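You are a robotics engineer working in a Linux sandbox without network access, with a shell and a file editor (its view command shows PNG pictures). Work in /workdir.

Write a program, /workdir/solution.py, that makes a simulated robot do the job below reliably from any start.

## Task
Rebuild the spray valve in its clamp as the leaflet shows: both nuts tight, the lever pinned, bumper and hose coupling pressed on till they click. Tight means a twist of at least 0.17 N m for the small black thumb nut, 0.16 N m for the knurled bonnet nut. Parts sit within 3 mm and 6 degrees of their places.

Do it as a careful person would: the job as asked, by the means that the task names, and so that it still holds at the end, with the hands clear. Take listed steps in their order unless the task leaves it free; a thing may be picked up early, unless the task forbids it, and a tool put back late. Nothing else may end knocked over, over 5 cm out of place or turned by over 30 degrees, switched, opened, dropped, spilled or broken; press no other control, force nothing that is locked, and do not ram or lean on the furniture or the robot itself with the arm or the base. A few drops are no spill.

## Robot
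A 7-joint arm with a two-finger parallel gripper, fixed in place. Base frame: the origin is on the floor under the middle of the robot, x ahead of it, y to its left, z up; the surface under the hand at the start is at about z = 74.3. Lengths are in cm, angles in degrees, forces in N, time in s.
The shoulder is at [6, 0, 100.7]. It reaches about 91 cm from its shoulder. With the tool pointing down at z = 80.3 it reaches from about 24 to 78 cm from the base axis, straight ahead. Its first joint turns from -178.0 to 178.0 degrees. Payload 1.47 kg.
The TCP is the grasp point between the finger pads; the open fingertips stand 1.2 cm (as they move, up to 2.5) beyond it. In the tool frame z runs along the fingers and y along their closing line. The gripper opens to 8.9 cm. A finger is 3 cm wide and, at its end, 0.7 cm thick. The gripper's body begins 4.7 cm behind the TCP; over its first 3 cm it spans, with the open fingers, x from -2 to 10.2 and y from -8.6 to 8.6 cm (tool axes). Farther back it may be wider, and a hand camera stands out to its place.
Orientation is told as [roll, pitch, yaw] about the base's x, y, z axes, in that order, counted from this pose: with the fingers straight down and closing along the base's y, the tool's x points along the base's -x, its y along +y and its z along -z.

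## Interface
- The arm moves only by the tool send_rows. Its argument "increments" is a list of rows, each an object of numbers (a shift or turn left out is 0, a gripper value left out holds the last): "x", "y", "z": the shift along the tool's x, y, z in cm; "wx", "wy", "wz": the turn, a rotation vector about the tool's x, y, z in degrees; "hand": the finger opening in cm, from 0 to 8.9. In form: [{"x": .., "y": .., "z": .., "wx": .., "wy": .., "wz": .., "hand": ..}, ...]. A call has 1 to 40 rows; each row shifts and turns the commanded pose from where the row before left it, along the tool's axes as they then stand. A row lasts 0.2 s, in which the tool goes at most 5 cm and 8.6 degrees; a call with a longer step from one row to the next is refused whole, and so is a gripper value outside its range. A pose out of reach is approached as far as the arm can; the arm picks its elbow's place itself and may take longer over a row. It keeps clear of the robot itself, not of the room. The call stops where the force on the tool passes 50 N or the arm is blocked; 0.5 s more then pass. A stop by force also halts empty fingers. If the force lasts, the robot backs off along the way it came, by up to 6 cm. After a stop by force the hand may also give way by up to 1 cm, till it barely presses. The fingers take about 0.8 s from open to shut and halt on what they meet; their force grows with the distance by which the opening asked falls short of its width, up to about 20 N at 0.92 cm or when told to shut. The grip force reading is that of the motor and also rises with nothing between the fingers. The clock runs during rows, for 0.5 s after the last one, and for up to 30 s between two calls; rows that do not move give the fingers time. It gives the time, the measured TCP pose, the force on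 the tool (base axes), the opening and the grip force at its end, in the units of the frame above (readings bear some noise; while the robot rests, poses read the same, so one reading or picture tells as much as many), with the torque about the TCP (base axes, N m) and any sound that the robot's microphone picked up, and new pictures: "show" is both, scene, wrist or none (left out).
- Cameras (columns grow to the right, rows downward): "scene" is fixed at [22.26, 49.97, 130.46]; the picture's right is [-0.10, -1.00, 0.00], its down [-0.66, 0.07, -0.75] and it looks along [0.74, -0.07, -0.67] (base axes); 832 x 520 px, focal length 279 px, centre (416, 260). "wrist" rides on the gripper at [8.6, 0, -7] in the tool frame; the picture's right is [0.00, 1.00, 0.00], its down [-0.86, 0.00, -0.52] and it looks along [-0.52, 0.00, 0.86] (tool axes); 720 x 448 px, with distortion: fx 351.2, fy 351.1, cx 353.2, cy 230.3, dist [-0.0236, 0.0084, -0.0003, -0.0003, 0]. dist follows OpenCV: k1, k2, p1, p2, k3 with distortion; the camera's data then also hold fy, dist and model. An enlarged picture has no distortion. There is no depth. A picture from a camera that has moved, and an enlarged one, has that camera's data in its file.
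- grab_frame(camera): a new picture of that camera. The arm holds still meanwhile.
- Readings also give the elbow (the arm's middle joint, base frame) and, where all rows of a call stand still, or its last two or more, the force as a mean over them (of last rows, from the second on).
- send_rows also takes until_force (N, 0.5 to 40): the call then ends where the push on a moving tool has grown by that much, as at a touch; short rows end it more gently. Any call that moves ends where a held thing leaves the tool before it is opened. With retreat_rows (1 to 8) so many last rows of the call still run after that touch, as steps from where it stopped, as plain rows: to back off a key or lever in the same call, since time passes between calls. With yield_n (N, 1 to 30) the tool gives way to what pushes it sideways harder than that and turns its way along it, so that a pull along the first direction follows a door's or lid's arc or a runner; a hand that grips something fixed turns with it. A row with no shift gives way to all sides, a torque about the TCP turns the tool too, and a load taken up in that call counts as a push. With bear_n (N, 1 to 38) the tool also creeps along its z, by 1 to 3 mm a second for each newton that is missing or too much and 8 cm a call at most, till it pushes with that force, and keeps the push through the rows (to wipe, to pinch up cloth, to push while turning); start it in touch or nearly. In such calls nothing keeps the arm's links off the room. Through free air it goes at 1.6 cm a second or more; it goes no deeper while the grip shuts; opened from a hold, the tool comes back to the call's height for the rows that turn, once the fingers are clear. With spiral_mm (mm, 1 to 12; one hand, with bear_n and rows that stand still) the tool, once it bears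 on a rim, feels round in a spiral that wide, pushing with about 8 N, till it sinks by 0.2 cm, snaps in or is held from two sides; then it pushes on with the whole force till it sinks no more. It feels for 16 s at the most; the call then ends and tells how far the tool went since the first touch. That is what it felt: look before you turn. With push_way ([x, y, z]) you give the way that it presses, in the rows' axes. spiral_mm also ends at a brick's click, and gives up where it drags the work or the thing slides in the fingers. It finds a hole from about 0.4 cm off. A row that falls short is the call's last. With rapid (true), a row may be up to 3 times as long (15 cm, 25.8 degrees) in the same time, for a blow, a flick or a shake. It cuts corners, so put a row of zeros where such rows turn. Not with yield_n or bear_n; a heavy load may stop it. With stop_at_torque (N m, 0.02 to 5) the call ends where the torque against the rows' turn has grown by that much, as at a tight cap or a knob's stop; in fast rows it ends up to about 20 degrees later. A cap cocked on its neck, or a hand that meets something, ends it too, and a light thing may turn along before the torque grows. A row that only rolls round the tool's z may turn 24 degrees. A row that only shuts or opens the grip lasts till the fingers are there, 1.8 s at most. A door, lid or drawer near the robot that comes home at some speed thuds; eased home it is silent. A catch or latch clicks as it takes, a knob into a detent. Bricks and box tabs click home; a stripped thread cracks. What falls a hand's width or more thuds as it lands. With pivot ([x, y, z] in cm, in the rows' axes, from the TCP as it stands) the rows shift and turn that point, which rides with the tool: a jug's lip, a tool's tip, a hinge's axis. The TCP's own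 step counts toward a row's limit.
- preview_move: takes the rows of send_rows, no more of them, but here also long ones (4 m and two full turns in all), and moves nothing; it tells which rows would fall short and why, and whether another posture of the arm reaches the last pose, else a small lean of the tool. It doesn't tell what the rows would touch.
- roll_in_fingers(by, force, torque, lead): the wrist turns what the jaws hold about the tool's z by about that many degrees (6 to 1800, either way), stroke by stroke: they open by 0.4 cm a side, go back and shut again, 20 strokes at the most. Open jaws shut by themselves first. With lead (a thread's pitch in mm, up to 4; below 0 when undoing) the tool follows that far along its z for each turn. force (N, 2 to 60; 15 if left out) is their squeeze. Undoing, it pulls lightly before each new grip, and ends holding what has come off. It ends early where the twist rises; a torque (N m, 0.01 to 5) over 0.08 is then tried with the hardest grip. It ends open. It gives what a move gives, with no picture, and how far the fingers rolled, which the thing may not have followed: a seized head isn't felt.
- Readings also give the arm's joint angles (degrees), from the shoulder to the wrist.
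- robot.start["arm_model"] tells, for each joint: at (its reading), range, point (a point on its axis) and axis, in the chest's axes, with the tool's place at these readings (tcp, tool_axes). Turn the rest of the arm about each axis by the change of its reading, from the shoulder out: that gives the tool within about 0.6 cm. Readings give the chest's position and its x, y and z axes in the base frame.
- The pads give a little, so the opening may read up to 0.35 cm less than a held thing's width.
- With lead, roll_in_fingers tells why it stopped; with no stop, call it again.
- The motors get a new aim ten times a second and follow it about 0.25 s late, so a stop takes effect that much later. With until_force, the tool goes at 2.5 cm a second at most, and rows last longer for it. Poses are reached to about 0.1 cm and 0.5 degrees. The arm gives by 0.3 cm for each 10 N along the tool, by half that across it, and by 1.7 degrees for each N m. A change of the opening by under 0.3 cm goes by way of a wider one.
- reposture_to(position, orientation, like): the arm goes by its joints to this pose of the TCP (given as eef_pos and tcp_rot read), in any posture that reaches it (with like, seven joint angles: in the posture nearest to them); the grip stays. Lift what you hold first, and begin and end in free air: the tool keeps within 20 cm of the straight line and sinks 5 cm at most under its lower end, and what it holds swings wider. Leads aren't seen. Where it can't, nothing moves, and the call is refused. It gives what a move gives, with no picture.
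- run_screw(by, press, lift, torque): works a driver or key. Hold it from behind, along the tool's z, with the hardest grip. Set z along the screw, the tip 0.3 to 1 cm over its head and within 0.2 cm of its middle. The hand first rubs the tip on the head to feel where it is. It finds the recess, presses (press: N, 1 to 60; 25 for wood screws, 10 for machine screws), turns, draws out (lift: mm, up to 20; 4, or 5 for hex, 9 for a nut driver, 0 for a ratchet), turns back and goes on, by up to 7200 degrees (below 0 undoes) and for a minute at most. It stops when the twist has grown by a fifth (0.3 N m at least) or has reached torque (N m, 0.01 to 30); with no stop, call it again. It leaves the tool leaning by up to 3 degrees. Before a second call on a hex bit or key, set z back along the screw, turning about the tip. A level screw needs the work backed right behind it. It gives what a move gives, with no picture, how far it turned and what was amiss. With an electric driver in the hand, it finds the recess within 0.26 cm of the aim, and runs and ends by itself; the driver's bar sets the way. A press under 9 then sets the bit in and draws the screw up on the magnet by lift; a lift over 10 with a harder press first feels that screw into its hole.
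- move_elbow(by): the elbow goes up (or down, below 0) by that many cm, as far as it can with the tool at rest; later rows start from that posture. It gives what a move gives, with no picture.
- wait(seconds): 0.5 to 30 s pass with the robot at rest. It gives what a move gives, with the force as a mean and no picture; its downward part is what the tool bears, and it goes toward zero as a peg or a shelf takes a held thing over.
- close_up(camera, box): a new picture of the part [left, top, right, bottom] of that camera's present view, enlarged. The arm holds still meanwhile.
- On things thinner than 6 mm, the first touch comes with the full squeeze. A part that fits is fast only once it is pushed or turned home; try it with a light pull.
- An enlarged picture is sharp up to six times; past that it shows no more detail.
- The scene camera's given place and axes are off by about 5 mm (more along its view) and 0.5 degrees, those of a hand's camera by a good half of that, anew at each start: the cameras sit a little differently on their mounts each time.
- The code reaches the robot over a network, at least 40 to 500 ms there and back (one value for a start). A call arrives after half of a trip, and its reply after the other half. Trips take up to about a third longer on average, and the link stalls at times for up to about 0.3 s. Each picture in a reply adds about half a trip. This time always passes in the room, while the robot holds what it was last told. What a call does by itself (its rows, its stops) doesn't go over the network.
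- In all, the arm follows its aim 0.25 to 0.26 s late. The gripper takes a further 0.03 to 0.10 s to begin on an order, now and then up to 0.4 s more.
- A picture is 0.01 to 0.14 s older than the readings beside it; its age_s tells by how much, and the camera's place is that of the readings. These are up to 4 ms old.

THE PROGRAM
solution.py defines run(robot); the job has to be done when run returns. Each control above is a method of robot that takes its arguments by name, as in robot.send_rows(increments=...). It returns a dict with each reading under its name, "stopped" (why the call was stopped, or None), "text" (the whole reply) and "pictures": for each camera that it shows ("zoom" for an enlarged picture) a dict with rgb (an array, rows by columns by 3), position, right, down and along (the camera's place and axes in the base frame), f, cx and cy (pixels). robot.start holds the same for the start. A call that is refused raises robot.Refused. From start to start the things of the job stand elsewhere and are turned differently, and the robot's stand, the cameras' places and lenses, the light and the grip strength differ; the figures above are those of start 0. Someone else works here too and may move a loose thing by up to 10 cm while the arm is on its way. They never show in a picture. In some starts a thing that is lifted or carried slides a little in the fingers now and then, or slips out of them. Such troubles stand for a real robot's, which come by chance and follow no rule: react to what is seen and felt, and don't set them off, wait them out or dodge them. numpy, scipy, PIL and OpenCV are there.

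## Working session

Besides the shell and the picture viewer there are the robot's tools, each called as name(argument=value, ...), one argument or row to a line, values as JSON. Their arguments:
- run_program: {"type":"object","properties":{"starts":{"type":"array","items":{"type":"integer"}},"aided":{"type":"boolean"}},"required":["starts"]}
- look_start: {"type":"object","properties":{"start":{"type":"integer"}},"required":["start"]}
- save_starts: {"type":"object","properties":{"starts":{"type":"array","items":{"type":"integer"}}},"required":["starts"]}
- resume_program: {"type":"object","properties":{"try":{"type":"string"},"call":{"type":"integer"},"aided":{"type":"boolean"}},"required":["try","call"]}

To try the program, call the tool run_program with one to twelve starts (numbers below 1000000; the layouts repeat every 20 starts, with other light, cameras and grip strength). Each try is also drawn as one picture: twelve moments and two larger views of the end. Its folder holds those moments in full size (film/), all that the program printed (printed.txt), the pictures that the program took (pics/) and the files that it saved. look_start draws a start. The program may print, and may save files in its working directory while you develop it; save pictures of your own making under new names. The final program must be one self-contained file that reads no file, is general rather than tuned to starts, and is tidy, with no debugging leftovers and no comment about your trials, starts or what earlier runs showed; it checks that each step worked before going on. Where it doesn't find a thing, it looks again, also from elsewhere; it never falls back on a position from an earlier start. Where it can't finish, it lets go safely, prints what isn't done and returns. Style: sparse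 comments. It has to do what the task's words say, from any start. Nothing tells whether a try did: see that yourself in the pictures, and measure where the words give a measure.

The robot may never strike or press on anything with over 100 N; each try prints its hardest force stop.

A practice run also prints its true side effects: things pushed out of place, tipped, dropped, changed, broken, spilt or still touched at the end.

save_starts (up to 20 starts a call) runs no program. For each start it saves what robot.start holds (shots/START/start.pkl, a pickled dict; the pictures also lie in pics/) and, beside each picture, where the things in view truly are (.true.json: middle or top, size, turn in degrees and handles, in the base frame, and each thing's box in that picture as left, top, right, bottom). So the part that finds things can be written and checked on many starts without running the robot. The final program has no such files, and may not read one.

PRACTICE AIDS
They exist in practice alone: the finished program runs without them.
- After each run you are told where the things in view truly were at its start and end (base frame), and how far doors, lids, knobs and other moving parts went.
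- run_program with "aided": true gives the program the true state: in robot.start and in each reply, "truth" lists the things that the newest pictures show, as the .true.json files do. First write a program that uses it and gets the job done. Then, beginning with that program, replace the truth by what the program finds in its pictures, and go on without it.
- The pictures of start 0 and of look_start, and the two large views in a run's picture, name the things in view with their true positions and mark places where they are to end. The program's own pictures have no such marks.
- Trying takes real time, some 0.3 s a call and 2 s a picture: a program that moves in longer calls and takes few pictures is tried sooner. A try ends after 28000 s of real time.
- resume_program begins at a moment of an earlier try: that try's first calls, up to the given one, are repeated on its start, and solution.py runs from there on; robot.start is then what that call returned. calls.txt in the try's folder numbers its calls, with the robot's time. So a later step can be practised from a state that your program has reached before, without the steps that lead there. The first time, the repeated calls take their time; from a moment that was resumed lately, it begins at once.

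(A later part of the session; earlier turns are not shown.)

View /workdir/pics/m.png

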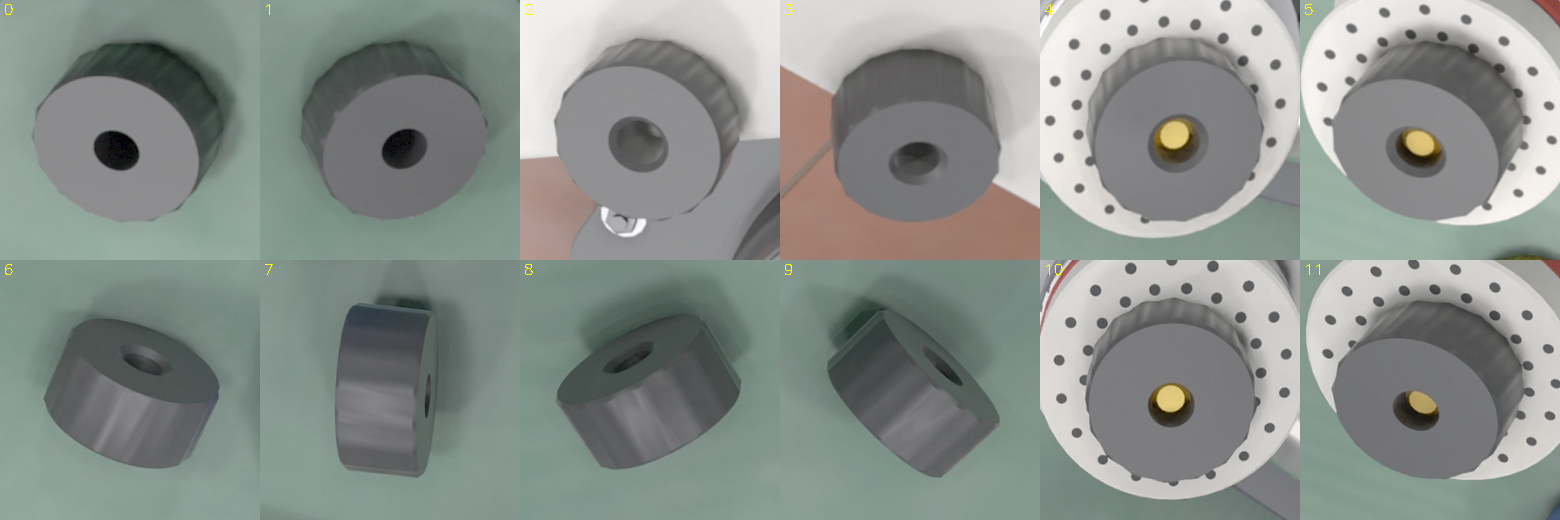

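```bash
cd /workdir/dev; wc -l p[0-9]_*.py; cat p0_head.py p1_vision.py p2_arm.py
```

```text
  193 p0_head.py
  244 p1_vision.py
  211 p2_arm.py
  101 p3_model.py
  287 p4_parts.py
  319 p5_bench.py
  256 p6_grasp.py
  333 p7_job.py
 1944 total
"""Rebuilds the spray valve in its clamp. Lengths in cm, angles in degrees, forces in N."""
from copy import copy
from dataclasses import dataclass, field, replace
from itertools import product
from math import acos, atan2, degrees, hypot, sqrt

import cv2
import numpy as np
from scipy.optimize import least_squares
from scipy.spatial import cKDTree
from scipy.spatial.transform import Rotation

X, Y, Z = np.eye(3)
DOWN = np.diag([-1.0, 1.0, -1.0])
CAMERA_AT = np.array([8.626, 0.0, -7.0])
CAMERA_AXES = np.array([[0.0, -0.8561, -0.5168], [1.0, 0.0, 0.0], [0.0, -0.5168, 0.8561]])
WRIST_SIZE = np.array([720, 448])


class Trouble(Exception):
    """A step went wrong in a way that another attempt may mend."""


class GiveUp(Exception):
    """The job cannot be finished."""


# ---------------------------------------------------------------- geometry

def norm(v):
    return hypot(*v)


def unit(v):
    v = np.asarray(v, float)
    return v / (np.linalg.norm(v, axis=-1, keepdims=True) + 1e-12)


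def flat(v):
    return np.array([v[0], v[1], 0.0])


def turn(vector):
    return cv2.Rodrigues(np.radians(np.asarray(vector, float)))[0]


def turn_of(R):
    return np.degrees(cv2.Rodrigues(R)[0][:, 0])


def angle(a, b):
    return degrees(acos(min(1.0, max(-1.0, np.dot(a, b) / (norm(a) * norm(b) + 1e-12)))))


def swing(a, b):
    """The shortest rotation that takes direction a to direction b."""
    axis = np.cross(a, b)
    if norm(axis) < 1e-9:
        axis = np.cross(a, [0.6, 0.8, 0.1])
    return turn(unit(axis) * angle(a, b))


def heading(v):
    return degrees(atan2(v[1], v[0]))


def first(option):
    return option[0]


class Pose:
    def __init__(self, p=(0, 0, 0), R=None):
        self.p = np.array(p, float)
        self.R = np.eye(3) if R is None else np.array(R, float)

    def __matmul__(self, other):
        return Pose(self(other.p), self.R @ other.R)

    def __call__(self, points):
        return np.asarray(points, float) @ self.R.T + self.p

    def __add__(self, shift):
        return Pose(self.p + shift, self.R)

    def inv(self):
        return Pose(-self.R.T @ self.p, self.R.T)

    def nudged(self, d):
        """Shifted by d[:3] and turned by d[3:], both in the pose's own axes."""
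        return self @ Pose(d[:3], turn(d[3:6]))

    def turned(self, point, vector):
        """Turned about one of its own points."""
        return self @ Pose(point, turn(vector)) @ Pose(-point)

    @property
    def axis(self):
        return self.R[:, 2]


def along(p, axis):
    return Pose(p, swing(Z, unit(axis)))


class Mesh:
    """A closed surface of quads, stored as a grid that wraps round both ways."""

    def __init__(self, grid):
        self.grid = np.asarray(grid, float)
        n, m = self.grid.shape[:2]
        index = np.arange(n * m).reshape(n, m)
        right, below = np.roll(index, -1, 1), np.roll(index, -1, 0)
        self.points = self.grid.reshape(-1, 3)
        self.quads = np.stack([index, right, np.roll(right, -1, 0), below], -1).reshape(-1, 4)
        corners = self.points[self.quads]
        self.middles = corners.mean(1)
        self.normals = np.cross(corners[:, 2] - corners[:, 0], corners[:, 3] - corners[:, 1])
        edges = np.concatenate([np.stack([index, right, index, np.roll(index, 1, 0)], -1),
                                np.stack([index, below, index, np.roll(index, 1, 1)], -1)])
        self.edges = edges.reshape(-1, 4)

    def moved(self, pose):
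        return Mesh(pose(self.grid))

    def rim(self, eye, spacing):
        """Points and directions on the edges between faces turned to and from the eye."""
        seen = ((eye - self.middles) * self.normals).sum(1) > 0
        edges = self.edges[seen[self.edges[:, 2]] != seen[self.edges[:, 3]]]
        a, d = self.points[edges[:, 0]], self.points[edges[:, 1]] - self.points[edges[:, 0]]
        counts = np.ceil(np.linalg.norm(d, axis=1) / spacing - 1e-6).astype(int)
        k = np.repeat(np.arange(len(a)), counts)
        share = (np.arange(len(k)) - np.repeat(np.cumsum(counts) - counts, counts) + 0.5) / counts[k]
        return a[k] + share[:, None] * d[k], unit(d[k])


def lathe(profile, sides=36):
    """A body of revolution about z from its closed (radius, height) outline."""
    r, z = np.array(profile, float).T[:, :, None]
    a = np.linspace(0, 2 * np.pi, sides, endpoint=False)
    return Mesh(np.stack([r * np.cos(a), r * np.sin(a), z + 0 * a], -1))


def tube(inner, outer, low, high, bevel=0.0, inner_bevel=0.0):
    outside = [(outer, low), (outer, high)]
    inside = [(inner, high), (inner, low)]
    if bevel:
        outside = [(outer - bevel, low), (outer, low + bevel), (outer, high - bevel), (outer - bevel, high)]
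    if inner_bevel:
        b = inner_bevel
        inside = [(inner + b, high), (inner, high - b), (inner, low + b), (inner + b, low)]
    return lathe(outside + inside)


def loft(sections):
    """A bar along z from its rectangular sections (x0, x1, y0, y1, z)."""
    rings = [np.array([(x0, y0, z), (x1, y0, z), (x1, y1, z), (x0, y1, z)], float)
             for x0, x1, y0, y1, z in sections]
    return Mesh([rings[0] * 0 + rings[0].mean(0)] + rings + [rings[-1] * 0 + rings[-1].mean(0)])


def box(x0, x1, y0, y1, z0, z1):
    return loft([(x0, x1, y0, y1, z0), (x0, x1, y0, y1, z1)])


def cloud(meshes, spacing=0.35):
    """Points strewn evenly over the meshes."""
    points = []
    for mesh in meshes:
        for a, b, c, d in mesh.points[mesh.quads]:
            s = np.linspace(0, 1, int(max(norm(b - a), norm(c - d)) / spacing) + 2)[:, None, None]
            t = np.linspace(0, 1, int(max(norm(d - a), norm(c - b)) / spacing) + 2)[None, :, None]
            points.append(((a + s * (b - a)) * (1 - t) + (d + s * (c - d)) * t).reshape(-1, 3))
    points = np.concatenate(points)
    return points[np.unique(np.round(points / spacing), axis=0, return_index=True)[1]]


def fingertip(opening):
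    """How far the fingertips stand beyond the TCP."""
    return sqrt(5.5 ** 2 - (opening / 2 - 0.9) ** 2) - 3.0


def hand_meshes(opening):
    tip, meshes = fingertip(opening), []
    for side in (-1, 1):
        def section(half, inner, outer, z):
            return (-half, half, *sorted((side * (opening / 2 + inner), side * (opening / 2 + outer))), z)
        meshes.append(loft([section(1.75, 0.3, 1.95, tip - 4.6), section(1.75, 0.3, 1.95, tip - 3.3),
                            section(1.3, 0.3, 1.4, tip - 3.2), section(1.3, 0.3, 1.3, tip - 1.9)]))
        meshes.append(loft([section(1.55, 0, 0.75, tip - 4.0), section(1.55, 0, 0.75, tip - 0.35),
                            section(1.25, 0, 0.72, tip)]))
    return meshes


# ---------------------------------------------------------------- pictures

class View:
    """A picture with the camera that took it."""

    def __init__(self, picture, camera, tool=None, opening=None, balance=1.0, distance=28.0):
        self.rgb = picture["rgb"].astype(np.float32) * np.float32(balance)
        self.camera, self.tool, self.opening = camera, tool, opening
        self.f = picture["f"]
        self.density = self.f / distance
        self.centre = np.array([picture["cx"], picture["cy"]]) - 0.5
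        self.size = np.array(self.rgb.shape[1::-1])
        self.cache = {}

    def project(self, points):
        q = (np.asarray(points) - self.camera.p) @ self.camera.R
        return self.centre + self.f * q[..., :2] / np.maximum(q[..., 2:], 0.5)

    def ray(self, pixels):
        q = (np.asarray(pixels, float) - self.centre) / self.f
        return np.concatenate([q, np.ones(q.shape[:-1] + (1,))], -1) @ self.camera.R.T

    def on_level(self, pixels, z):
        d = self.ray(pixels)
        return self.camera.p + d * ((z - self.camera.p[2]) / np.minimum(d[..., 2:], -1e-3))

    def scale(self, point):
        """Pixels to the cm at this point."""
        return self.f / max(float((point - self.camera.p) @ self.camera.axis), 0.5)

    def inside(self, pixels, border=0):
        return ((pixels >= border) & (pixels <= self.size - 1 - border)).all(-1)

    def mask(self, meshes, pose=Pose()):
        mask = np.zeros(self.size[::-1], np.uint8)
        for mesh in meshes:
            points = pose(mesh.points)
            ahead = (points - self.camera.p) @ self.camera.axis > 0.5
            seen = ((pose.inv()(self.camera.p) - mesh.middles) * mesh.normals).sum(1) > 0
            pixels = np.round(np.clip(self.project(points), -8000, 8000) * 8).astype(np.int32)
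            for quad in pixels[mesh.quads[seen & ahead[mesh.quads].all(1)]]:
                cv2.fillConvexPoly(mask, quad, 1, shift=3)
        return mask

    def window(self, image, point, half):
        """The geometry of a coarse square cut-out round the point, and that cut-out of the image."""
        cut, shrink = copy(self), min(1.0, 16 / self.scale(point))
        side = 2 * int(half * shrink * self.scale(point)) + 1
        corner = np.round(shrink * self.project(point)) - side // 2
        cut.f, cut.centre, cut.size = shrink * self.f, shrink * self.centre - corner, np.array([side, side])
        return cut, cv2.warpAffine(image, np.c_[shrink * np.eye(2), -corner], (side, side))

    def hand_mask(self):
        if "hand" not in self.cache:
            meshes = [] if self.tool is None else hand_meshes(self.opening)
            self.cache["hand"] = self.mask(meshes, self.tool)
        return self.cache["hand"]

    def hidden(self, blockers):
        if self.cache.get("blockers") is not blockers:
            self.cache.update(blockers=blockers, hidden=self.hand_mask() | self.mask(blockers))
        return self.cache["hidden"]

    def recoloured(self, gain):
        self.rgb, self.cache = self.rgb * np.float32(gain), {}
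        return self

    def disc(self, width):
        size = max(3, int(width * self.density) // 2 * 2 + 1)
        return cv2.getStructuringElement(cv2.MORPH_ELLIPSE, (size, size))

    def colour(self, name):
        """A map that is high where the picture has this colour or texture."""
        if name not in self.cache:
            r, g, b = cv2.split(cv2.GaussianBlur(self.rgb, (0, 0), 0.8))
            total = r + g + b + 25
            self.cache[name] = {
                "red": lambda: (r - 1.25 * np.maximum(g, b)) / total,
                "blue": lambda: (b - np.maximum(g, r)) / total,
                "brass": lambda: (np.minimum(r, g) - b) / total,
                "green": lambda: (g - (0.75 * r + 0.25 * b)) / total,
                "black": lambda: 0.3 * np.log(100 / (g + 12)) - 3 * np.maximum(
                    (np.ptp([r, g, b], axis=0) - 4) / total - 0.02, 0),
                "white": lambda: 0.3 * np.log((np.minimum(r, b) + 12) / 140) - np.ptp([r, g, b], axis=0) / total,
                "steel": lambda: np.dstack([0.25 * np.log(total), 2 * (g - r) / total, 2 * (g - b) / total]),
                "dotted": self.dotted,
                "coil": lambda: self.coil(total),
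                "wire": lambda: self.wire(total),
            }[name]()
        return self.cache[name]

    def dotted(self):
        grey = cv2.GaussianBlur(self.rgb.mean(2), (0, 0), max(0.5, 0.03 * self.density))
        ground = cv2.morphologyEx(grey, cv2.MORPH_CLOSE, self.disc(0.4))
        depth = (ground - grey) / (ground + 10) * (ground > 110)
        return cv2.dilate(depth, self.disc(0.55))

    def coil(self, total):
        dx, dy = (cv2.Sobel(np.log(total), -1, *order) / 8 for order in ((1, 0), (0, 1)))
        xx, xy, yy = (cv2.GaussianBlur(m, (0, 0), 0.22 * self.density) for m in (dx * dx, dx * dy, dy * dy))
        tangle = np.sqrt(np.maximum((xx + yy) / 2 - np.hypot((xx - yy) / 2, xy), 0))
        return tangle - np.maximum(0.45 * cv2.dilate(tangle, self.disc(1.6)) - 0.02, 0)

    def wire(self, total):
        slope = np.hypot(*(cv2.Sobel(np.log(total), -1, *order) / 8 for order in ((1, 0), (0, 1))))
        slope = cv2.morphologyEx(slope, cv2.MORPH_CLOSE, self.disc(0.3))
        return 0.12 * np.log(cv2.morphologyEx(slope, cv2.MORPH_OPEN, self.disc(0.5)) + 0.01)


def sample(image, pixels):
    pixels = np.asarray(pixels, np.float32)
    grid = pixels.reshape(-1, pixels.shape[-2], 2)
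    values = cv2.remap(image, grid[..., 0], grid[..., 1], cv2.INTER_LINEAR, borderMode=cv2.BORDER_REPLICATE)
    return values.reshape(pixels.shape[:-1] + image.shape[2:])


def grow(mask, pixels):
    size = 2 * int(round(pixels)) + 1
    return cv2.dilate(mask.astype(np.uint8), np.ones((size, size), np.uint8))


def outline(view, meshes, pose, hidden):
    """Model points on the visible outline, with outward normals in the picture."""
    eye = pose.inv()(view.camera.p)
    rims = [mesh.rim(eye, 0.1) for mesh in meshes]
    points, ways = (np.concatenate(part) for part in zip(*rims))
    pixels = view.project(pose(points))
    normals = unit((view.project(pose(points + 0.01 * ways)) - pixels) @ [[0, 1], [-1, 0]])
    if not len(points):
        return points, normals
    mask = view.mask(meshes, pose)
    side = 1.0 * sample(mask, pixels - 2 * normals) - sample(mask, pixels + 2 * normals)
    keep = (abs(side) > 0.8) & view.inside(pixels, 3) & (sample(hidden, pixels) == 0)
    return points[keep], (normals * np.sign(side)[:, None])[keep]


def find_edges(image, pixels, normals, reach):
    """Offset along each normal to the best edge within reach, and that edge's strength."""
    steps = np.arange(-int(reach) - 3, int(reach) + 4, dtype=float)
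    profile = sample(image, pixels[:, None] + steps[None, :, None] * normals[:, None])
    fall = (profile[:, :-4] + profile[:, 1:-3] - profile[:, 3:-1] - profile[:, 4:]) / 2
    if fall.ndim == 3:
        fall = np.linalg.norm(fall, axis=2)
    steps = steps[2:-2]
    best = (fall * np.exp(-0.5 * (steps / reach) ** 2))[:, 1:-1].argmax(1) + 1
    a, b, c = (fall[np.arange(len(best)), best + k] for k in (-1, 0, 1))
    offset = steps[best] + np.clip(0.5 * (a - c) / np.minimum(a - 2 * b + c, -1e-6), -1, 1)
    return offset, np.where(b >= np.maximum(a, c), b, 0)


def dot_offsets(view, rings, pose):
    """Like outline and find_edges, for small dots that lie on rings (radius, height)."""
    if "dots" not in view.cache:
        view.cache["dots"] = dark_spots(view, pose.p, 0.075)
    spots, (radii, heights) = view.cache["dots"], np.array(rings).T
    eye, rays = pose.inv()(view.camera.p), view.ray(spots) @ pose.R
    hits = (eye + rays * (heights[0] - eye[2]) / rays[:, 2:]) * [1, 1, 0]
    gaps = abs(np.linalg.norm(hits, axis=1)[:, None] - radii)
    near = gaps.min(1) < 0.3
    points = (unit(hits) * radii[gaps.argmin(1), None] + heights[0] * Z)[near]
    pixels = view.project(pose(points))
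    normals = unit((view.project(pose(points + 0.01 * np.cross(Z, points))) - pixels) @ [[0, 1], [-1, 0]])
    offset = ((spots[near] - pixels) * normals).sum(1)
    return tuple(np.repeat(a, 3, 0) for a in (points, normals, offset, np.ones(len(points))))


@dataclass
class Fit:
    pose: Pose
    quality: float = 0.0        # the share of the outline in sight that lies on edges
    length: float = 0.0         # how much of the outline is in sight
    guise: object = None        # the model that was fitted


def fit_outline(views, looks, pose, slack, reach=0.3, blockers=()):
    """Moves a model, within the slack (cm and degrees, its own axes), onto its edges in the views.

    looks lists (colour, meshes, meshes that may hide them); blockers are fixed things in the way.
    A seventh unknown lets all edges lie a little outside or inside the model.
    """
    slack, prior = np.maximum(np.r_[slack, 0.015], 1e-4), pose
    hidden = [grow(view.hidden(blockers), 0.04 * view.scale(pose.p) + 1) for view in views]
    steps = np.diag([0.01] * 3 + [0.1] * 3)
    fit = Fit(pose)
    for span in [s for s in (0.8, 0.55, 0.4, 0.3, 0.22, 0.15, 0.1, 0.06, 0.05) if s <= reach]:
        rows, offsets, strengths = [], [], []
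        for view, covered in zip(views, hidden):
            scale = view.scale(pose.p)
            for colour, meshes, others in looks:
                cover = covered | grow(view.mask(others, pose), 2) if others else covered
                if colour == "dots":
                    points, normals, offset, strength = dot_offsets(view, meshes, pose)
                else:
                    points, normals = outline(view, meshes, pose, cover)
                if len(points) < 4:
                    continue
                pixels = view.project(pose(points))
                if colour != "dots":
                    offset, strength = find_edges(view.colour(colour), pixels, normals, max(span * scale, 2.5))
                slopes = [((view.project(pose.nudged(d)(points)) - pixels) * normals).sum(1) / d.sum() for d in steps]
                rows.append(np.c_[np.stack(slopes, 1) / scale, np.full(len(points), colour != "dots")])
                offsets.append(offset / scale)
                strengths.append(strength)
        if not rows:
            return Fit(pose)
        J, offset, strength = np.concatenate(rows), np.concatenate(offsets), np.concatenate(strengths)
        trust = np.clip((strength - 0.02) / 0.06, 0, 1)
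        gap = pose.inv() @ prior
        pull, change = np.r_[gap.p, turn_of(gap.R), 0], np.zeros(7)
        noise = 0.03 + 0.15 * span
        for width in (span, span / 2, span / 3, span / 4):
            weight = trust / (1 + ((offset - J @ change) / max(width, 0.015)) ** 2) ** 2 / noise ** 2
            H = (J.T * weight) @ J + np.diag(slack ** -2)
            change = np.linalg.solve(H, (J.T * weight) @ offset + pull / slack ** 2)
        pose = pose.nudged(change)
        good = (abs(offset - J @ change) < 0.025 + 0.7 / scale) & (trust > 0.3)
        fit = Fit(pose, float(good.mean()), 0.1 * len(good))
    return fit


def blobs(mask, smallest=4):
    """Pixel coordinates of each connected patch."""
    count, labels, stats, _ = cv2.connectedComponentsWithStats(mask.astype(np.uint8))
    for k in range(1, count):
        x, y, w, h, area = stats[k]
        if area >= smallest:
            yield np.argwhere(labels[y:y + h, x:x + w] == k)[:, ::-1] + [x, y]


def dark_spots(view, near, radius):
    """Centres of round dark spots of about this radius."""
    size = radius * view.scale(near)
    red = cv2.GaussianBlur(view.rgb[..., 0], (0, 0), max(0.5, size / 8))
    disc = cv2.getStructuringElement(cv2.MORPH_ELLIPSE, (2 * int(1.5 * size + 1) + 1,) * 2)
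    ground = cv2.morphologyEx(red, cv2.MORPH_CLOSE, disc)
    depth = (ground - red) / (ground + 10)
    spots = []
    for pixels in blobs(depth > 0.33, max(4, 0.9 * size ** 2)):
        spread = np.sqrt(np.maximum(np.linalg.eigvalsh(np.cov(pixels.T)), 1e-3)) * 2
        if 0.75 < spread[1] / size < 1.45 and len(pixels) > 0.93 * np.pi * spread.prod():
            spots.append(np.average(pixels, 0, np.minimum(depth[pixels[:, 1], pixels[:, 0]] - 0.3, 0.15)))
    return np.array(spots).reshape(-1, 2)


# ---------------------------------------------------------------- the arm

MOUNT = Pose(CAMERA_AT, Rotation.from_matrix(CAMERA_AXES).as_matrix())
OPEN = 8.9
CARRY, SWING = 15.5, 18.0
HAND_CORNERS = np.array([(x, side * y, z) for side in (-1, 1) for x, y, z in (
    (1.5, 5.2, 2.5), (-1.5, 5.2, 2.5), (2, 8.6, -5), (-2, 8.6, -5), (10.8, 4.6, -6), (10.8, 4.6, -10), (-5.7, 1.8, -7),
    (5, 5, -25), (-5, 5, -25))])
WRIST_LENGTH, WRIST_OFFSET, ARM_LENGTH = 24.7, 7.6, 63.5


def attitude(yaw, tilt=(0, 0, 0)):
    return turn(tilt) @ turn(Z * yaw) @ DOWN


def yaw_of(R):
    return heading((R[1, 1] - R[0, 0], -R[1, 0] - R[0, 1]))


def tilt_of(R):
    return turn_of(swing(-Z, R[:, 2]))


def rows_through(start, poses, step, turn_step=8.0):
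    rows = []
    for end in poses:
        shift, spin = end.p - start.p, turn_of(start.R.T @ end.R)
        count = int(max(norm(shift) / step, norm(spin) / turn_step)) + 1
        R = start.R
        for _ in range(count):
            rows.append(dict(zip(("x", "y", "z", "wx", "wy", "wz"), (np.r_[R.T @ shift, spin] / count).tolist())))
            R = R @ turn(spin / count)
        start = end
    return rows


def stated_camera(picture):
    axes = np.array([picture["right"], picture["down"], picture["along"]]).T
    return Pose(picture["position"], Rotation.from_matrix(axes).as_matrix())


class Arm:
    """Moves and pictures, all in the frame in which the wrist camera's places are told."""

    def __init__(self, robot):
        self.robot = robot
        start = robot.start
        self.shoulder = np.array(start["chest position"]) + start["arm_model"]["point"][0]
        self.level = 74.3
        self.mount_error = np.zeros(6)
        self.balance = 1.0
        self.offsets = []
        self.heard = ""
        self.note(start)
        self.aim = self.reading

    def note(self, reply):
        self.reading = Pose(reply["eef_pos"], Rotation.from_euler("xyz", reply["tcp_rot"], True).as_matrix() @ DOWN)
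        self.pose = self.reading + self.offset()
        self.opening, self.joints = reply["grip_width"], reply["joint angles"]
        self.force, self.stopped, self.text = np.array(reply["contact_force"]), reply["stopped"], reply["text"]
        self.heard += str(reply.get("heard", ""))

    def offset(self):
        return np.median(self.offsets, 0) if self.offsets else np.zeros(3)

    def call(self, name, **arguments):
        try:
            reply = getattr(self.robot, name)(**arguments)
        except self.robot.Refused as refusal:
            raise Trouble(f"{name} was refused: {refusal}")
        if "eef_pos" in reply:
            self.note(reply)
            self.aim = self.reading
        return reply

    def flange(self, pose):
        return pose.p - WRIST_LENGTH * pose.axis - self.shoulder

    def twist(self, pose):
        """The hand's turn against the arm; the last joint's dead zone lies round 0."""
        return (yaw_of(pose.R) - heading(self.flange(pose))) % 360

    def wrist(self, pose):
        """The wrist joint's place, from the shoulder."""
        out = self.flange(pose)
        across = out - (out @ pose.axis) * pose.axis
        return out - across * (WRIST_OFFSET / norm(across))

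    def strain(self, pose):
        """Zero for an easy pose, about one at the limits of the arm."""
        wrist = self.wrist(pose)
        stretch, level = norm(wrist), norm(wrist[:2])
        slope = atan2(wrist[2], level) - 0.23 - acos(min(1.0, (stretch ** 2 + 346) / (70.2 * stretch)))
        bend = angle([wrist[0], wrist[1], level * np.tan(max(slope, -1.5))], pose.axis)
        return max(0.0, (stretch - ARM_LENGTH) / 2.5 + 1, (abs(self.twist(pose) - 180) - 115) / 35,
                   (30 - norm((self.flange(pose) - 7 * pose.axis)[:2])) / 8, min(1.0, (40 - bend) / 18))

    def within_reach(self, pose):
        out = flat(self.flange(pose))
        return pose + unit(out) * (max(0.0, 22 - norm(out)) - 1.1 * max(0.0, norm(self.wrist(pose)) - ARM_LENGTH))

    def send(self, rows, **options):
        for k in range(0, len(rows), 40):
            self.call("send_rows", increments=rows[k:k + 40], **options)
            if self.stopped:
                break

    def move(self, *poses, step=3.0, hand=None, rest=1, **options):
        """Goes straight through the poses; tells whether nothing stopped it."""
        rows = rows_through(self.aim + self.offset(), poses, step) + [{} for _ in range(rest)]
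        if hand is not None:
            rows[0]["hand"] = float(np.clip(hand, 0, OPEN))
        self.send(rows, **options)
        goal, push = poses[-1], norm(self.force)
        if not self.stopped and self.at(goal, 0.5 + 0.1 * push, 1.5 + 0.1 * push):
            miss = self.pose.p - goal.p
            drift = miss * max(0.0, 1 - 0.05 / (norm(miss) + 1e-6)) * (push < 2.5)
            self.aim = goal + (drift - self.offset())
        return not self.stopped

    def grip(self, opening):
        aim = self.aim
        self.send([{"hand": float(np.clip(opening, 0, OPEN))}, {}])
        if not self.stopped:
            self.aim = aim

    def way_up(self, pose, height):
        """Back along the fingers, then straight up till the wrist is as high as over a TCP at this height."""
        lack = max(0.0, self.level + height + WRIST_LENGTH - self.shoulder[2] - self.flange(pose)[2])
        back = pose.axis * min(lack / max(-pose.axis[2], 0.1), 6 / (norm(pose.axis[:2]) + 1e-6))
        return [self.within_reach(pose + shift) for shift in (-back / 2, -back, lack * Z - flat(back))]

    def reposture(self, pose):
        like = [heading(self.flange(pose)), self.joints[1], 0, self.joints[3], 0, 70, 180 - self.twist(pose)]
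        self.call("reposture_to", position=(pose.p - self.offset()).tolist(), like=like,
                  orientation=Rotation.from_matrix(pose.R @ DOWN).as_euler("xyz", True).tolist())
        if not self.stopped:
            self.aim = pose + -self.offset()

    def rise(self):
        way = self.way_up(self.pose, SWING)
        if not self.at(way[-1]):
            self.move(*way, rest=0)

    def travel(self, goal, hand=None, **options):
        """Swings over everything on the bench and comes down on the goal."""
        self.rise()
        above, *down = self.way_up(goal, SWING)[::-1]
        self.reposture(above)
        if not self.stopped and (not self.at(goal) or hand is not None and abs(hand - self.opening) > 0.2):
            self.move(*down, goal, hand=hand, rest=2, **options)
        if self.stopped or not self.at(goal, 0.8):
            raise Trouble(f"the arm did not get there ({self.stopped})")

    def glide(self, goal):
        """Like travel, but slowly and keeping what is held level."""
        (*up, top), (above, *down), ends = self.way_up(self.pose, CARRY), self.way_up(goal, CARRY)[::-1], []
        for pose in (top, above):
            yaw = self.twist(pose) + heading(self.flange(pose))
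            ends.append(np.r_[pose.p, yaw, turn(-Z * yaw) @ tilt_of(pose.R)])
        change = abs(ends[1] - ends[0])
        count = int(max(norm(change[:3]) / 1.9, (change[3] + norm(change[4:])) / 7.5)) + 1
        way = [self.within_reach(Pose(q[:3], turn(Z * q[3]) @ turn(q[4:]) @ DOWN)) for q in np.linspace(*ends, count + 1)]
        if self.move(*up, *way, step=2.2, rest=0) and not self.at(above, 0.8):
            self.travel(goal)
        elif self.stopped or not self.move(*down, goal, step=2.0) or not self.at(goal, 0.8):
            raise Trouble(f"the arm did not get there ({self.stopped})")

    def at(self, goal, shift=0.6, spin=2.5):
        return norm(self.pose.p - goal.p) < shift and norm(turn_of(self.pose.R.T @ goal.R)) < spin

    def settle(self, goal, tolerance=0.08):
        """Takes out the drift that a longer move leaves."""
        for _ in range(3):
            if not self.at(goal, tolerance) and norm(self.force) < 2.5 and not self.stopped:
                self.move(goal)

    def camera_pose(self, target, eye, slack):
        """The handiest tool pose with the camera at eye and the target within slack degrees of its axis."""
        poses = []
        for yaw in range(0, 360, 20):
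            R = attitude(yaw)
            spin = turn_of(swing(R @ MOUNT.axis, target - eye))
            R = turn(unit(spin) * max(0.0, norm(spin) - slack)) @ R
            poses.append(Pose(eye - R @ MOUNT.p, R))
        return min(poses, key=self.effort)

    def effort(self, pose):
        return (12 * self.strain(pose) ** 2 + angle(pose.axis, -Z) / 8
                + abs(self.twist(pose) - self.twist(self.pose)) / 60)

    def picture(self, target=None, half=3.0):
        """The wrist camera's whole view, or the part of it within about half cm of the target."""
        middle, size, q = WRIST_SIZE / 2, WRIST_SIZE * 1.0, 28 * Z
        if target is not None:
            q = (self.pose @ MOUNT.nudged(self.mount_error)).inv()(target)
            size = WRIST_SIZE * float(np.clip(2 * half * 351 / max(q[2], 1) / WRIST_SIZE[1], 1 / 6, 1))
            middle = np.clip([353, 230] + 351 * q[:2] / max(q[2], 1), size / 2, WRIST_SIZE - size / 2)
        corners = np.clip(np.r_[middle - size / 2, middle + size / 2], 0, np.tile(WRIST_SIZE, 2))
        picture = self.call("close_up", camera="wrist", box=corners.tolist())["pictures"]["zoom"]
        stated = stated_camera(picture)
        self.offsets.append(stated.p - self.reading(MOUNT.p))
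        self.pose = stated @ MOUNT.inv()
        return View(picture, stated.nudged(self.mount_error), self.pose, self.opening, self.balance, max(q[2], 5))

    def look(self, target, eye, half=None, slack=20):
        self.travel(self.within_reach(self.camera_pose(target, eye, slack)), hand=OPEN)
        return self.picture() if half is None else self.picture(target, half)
```

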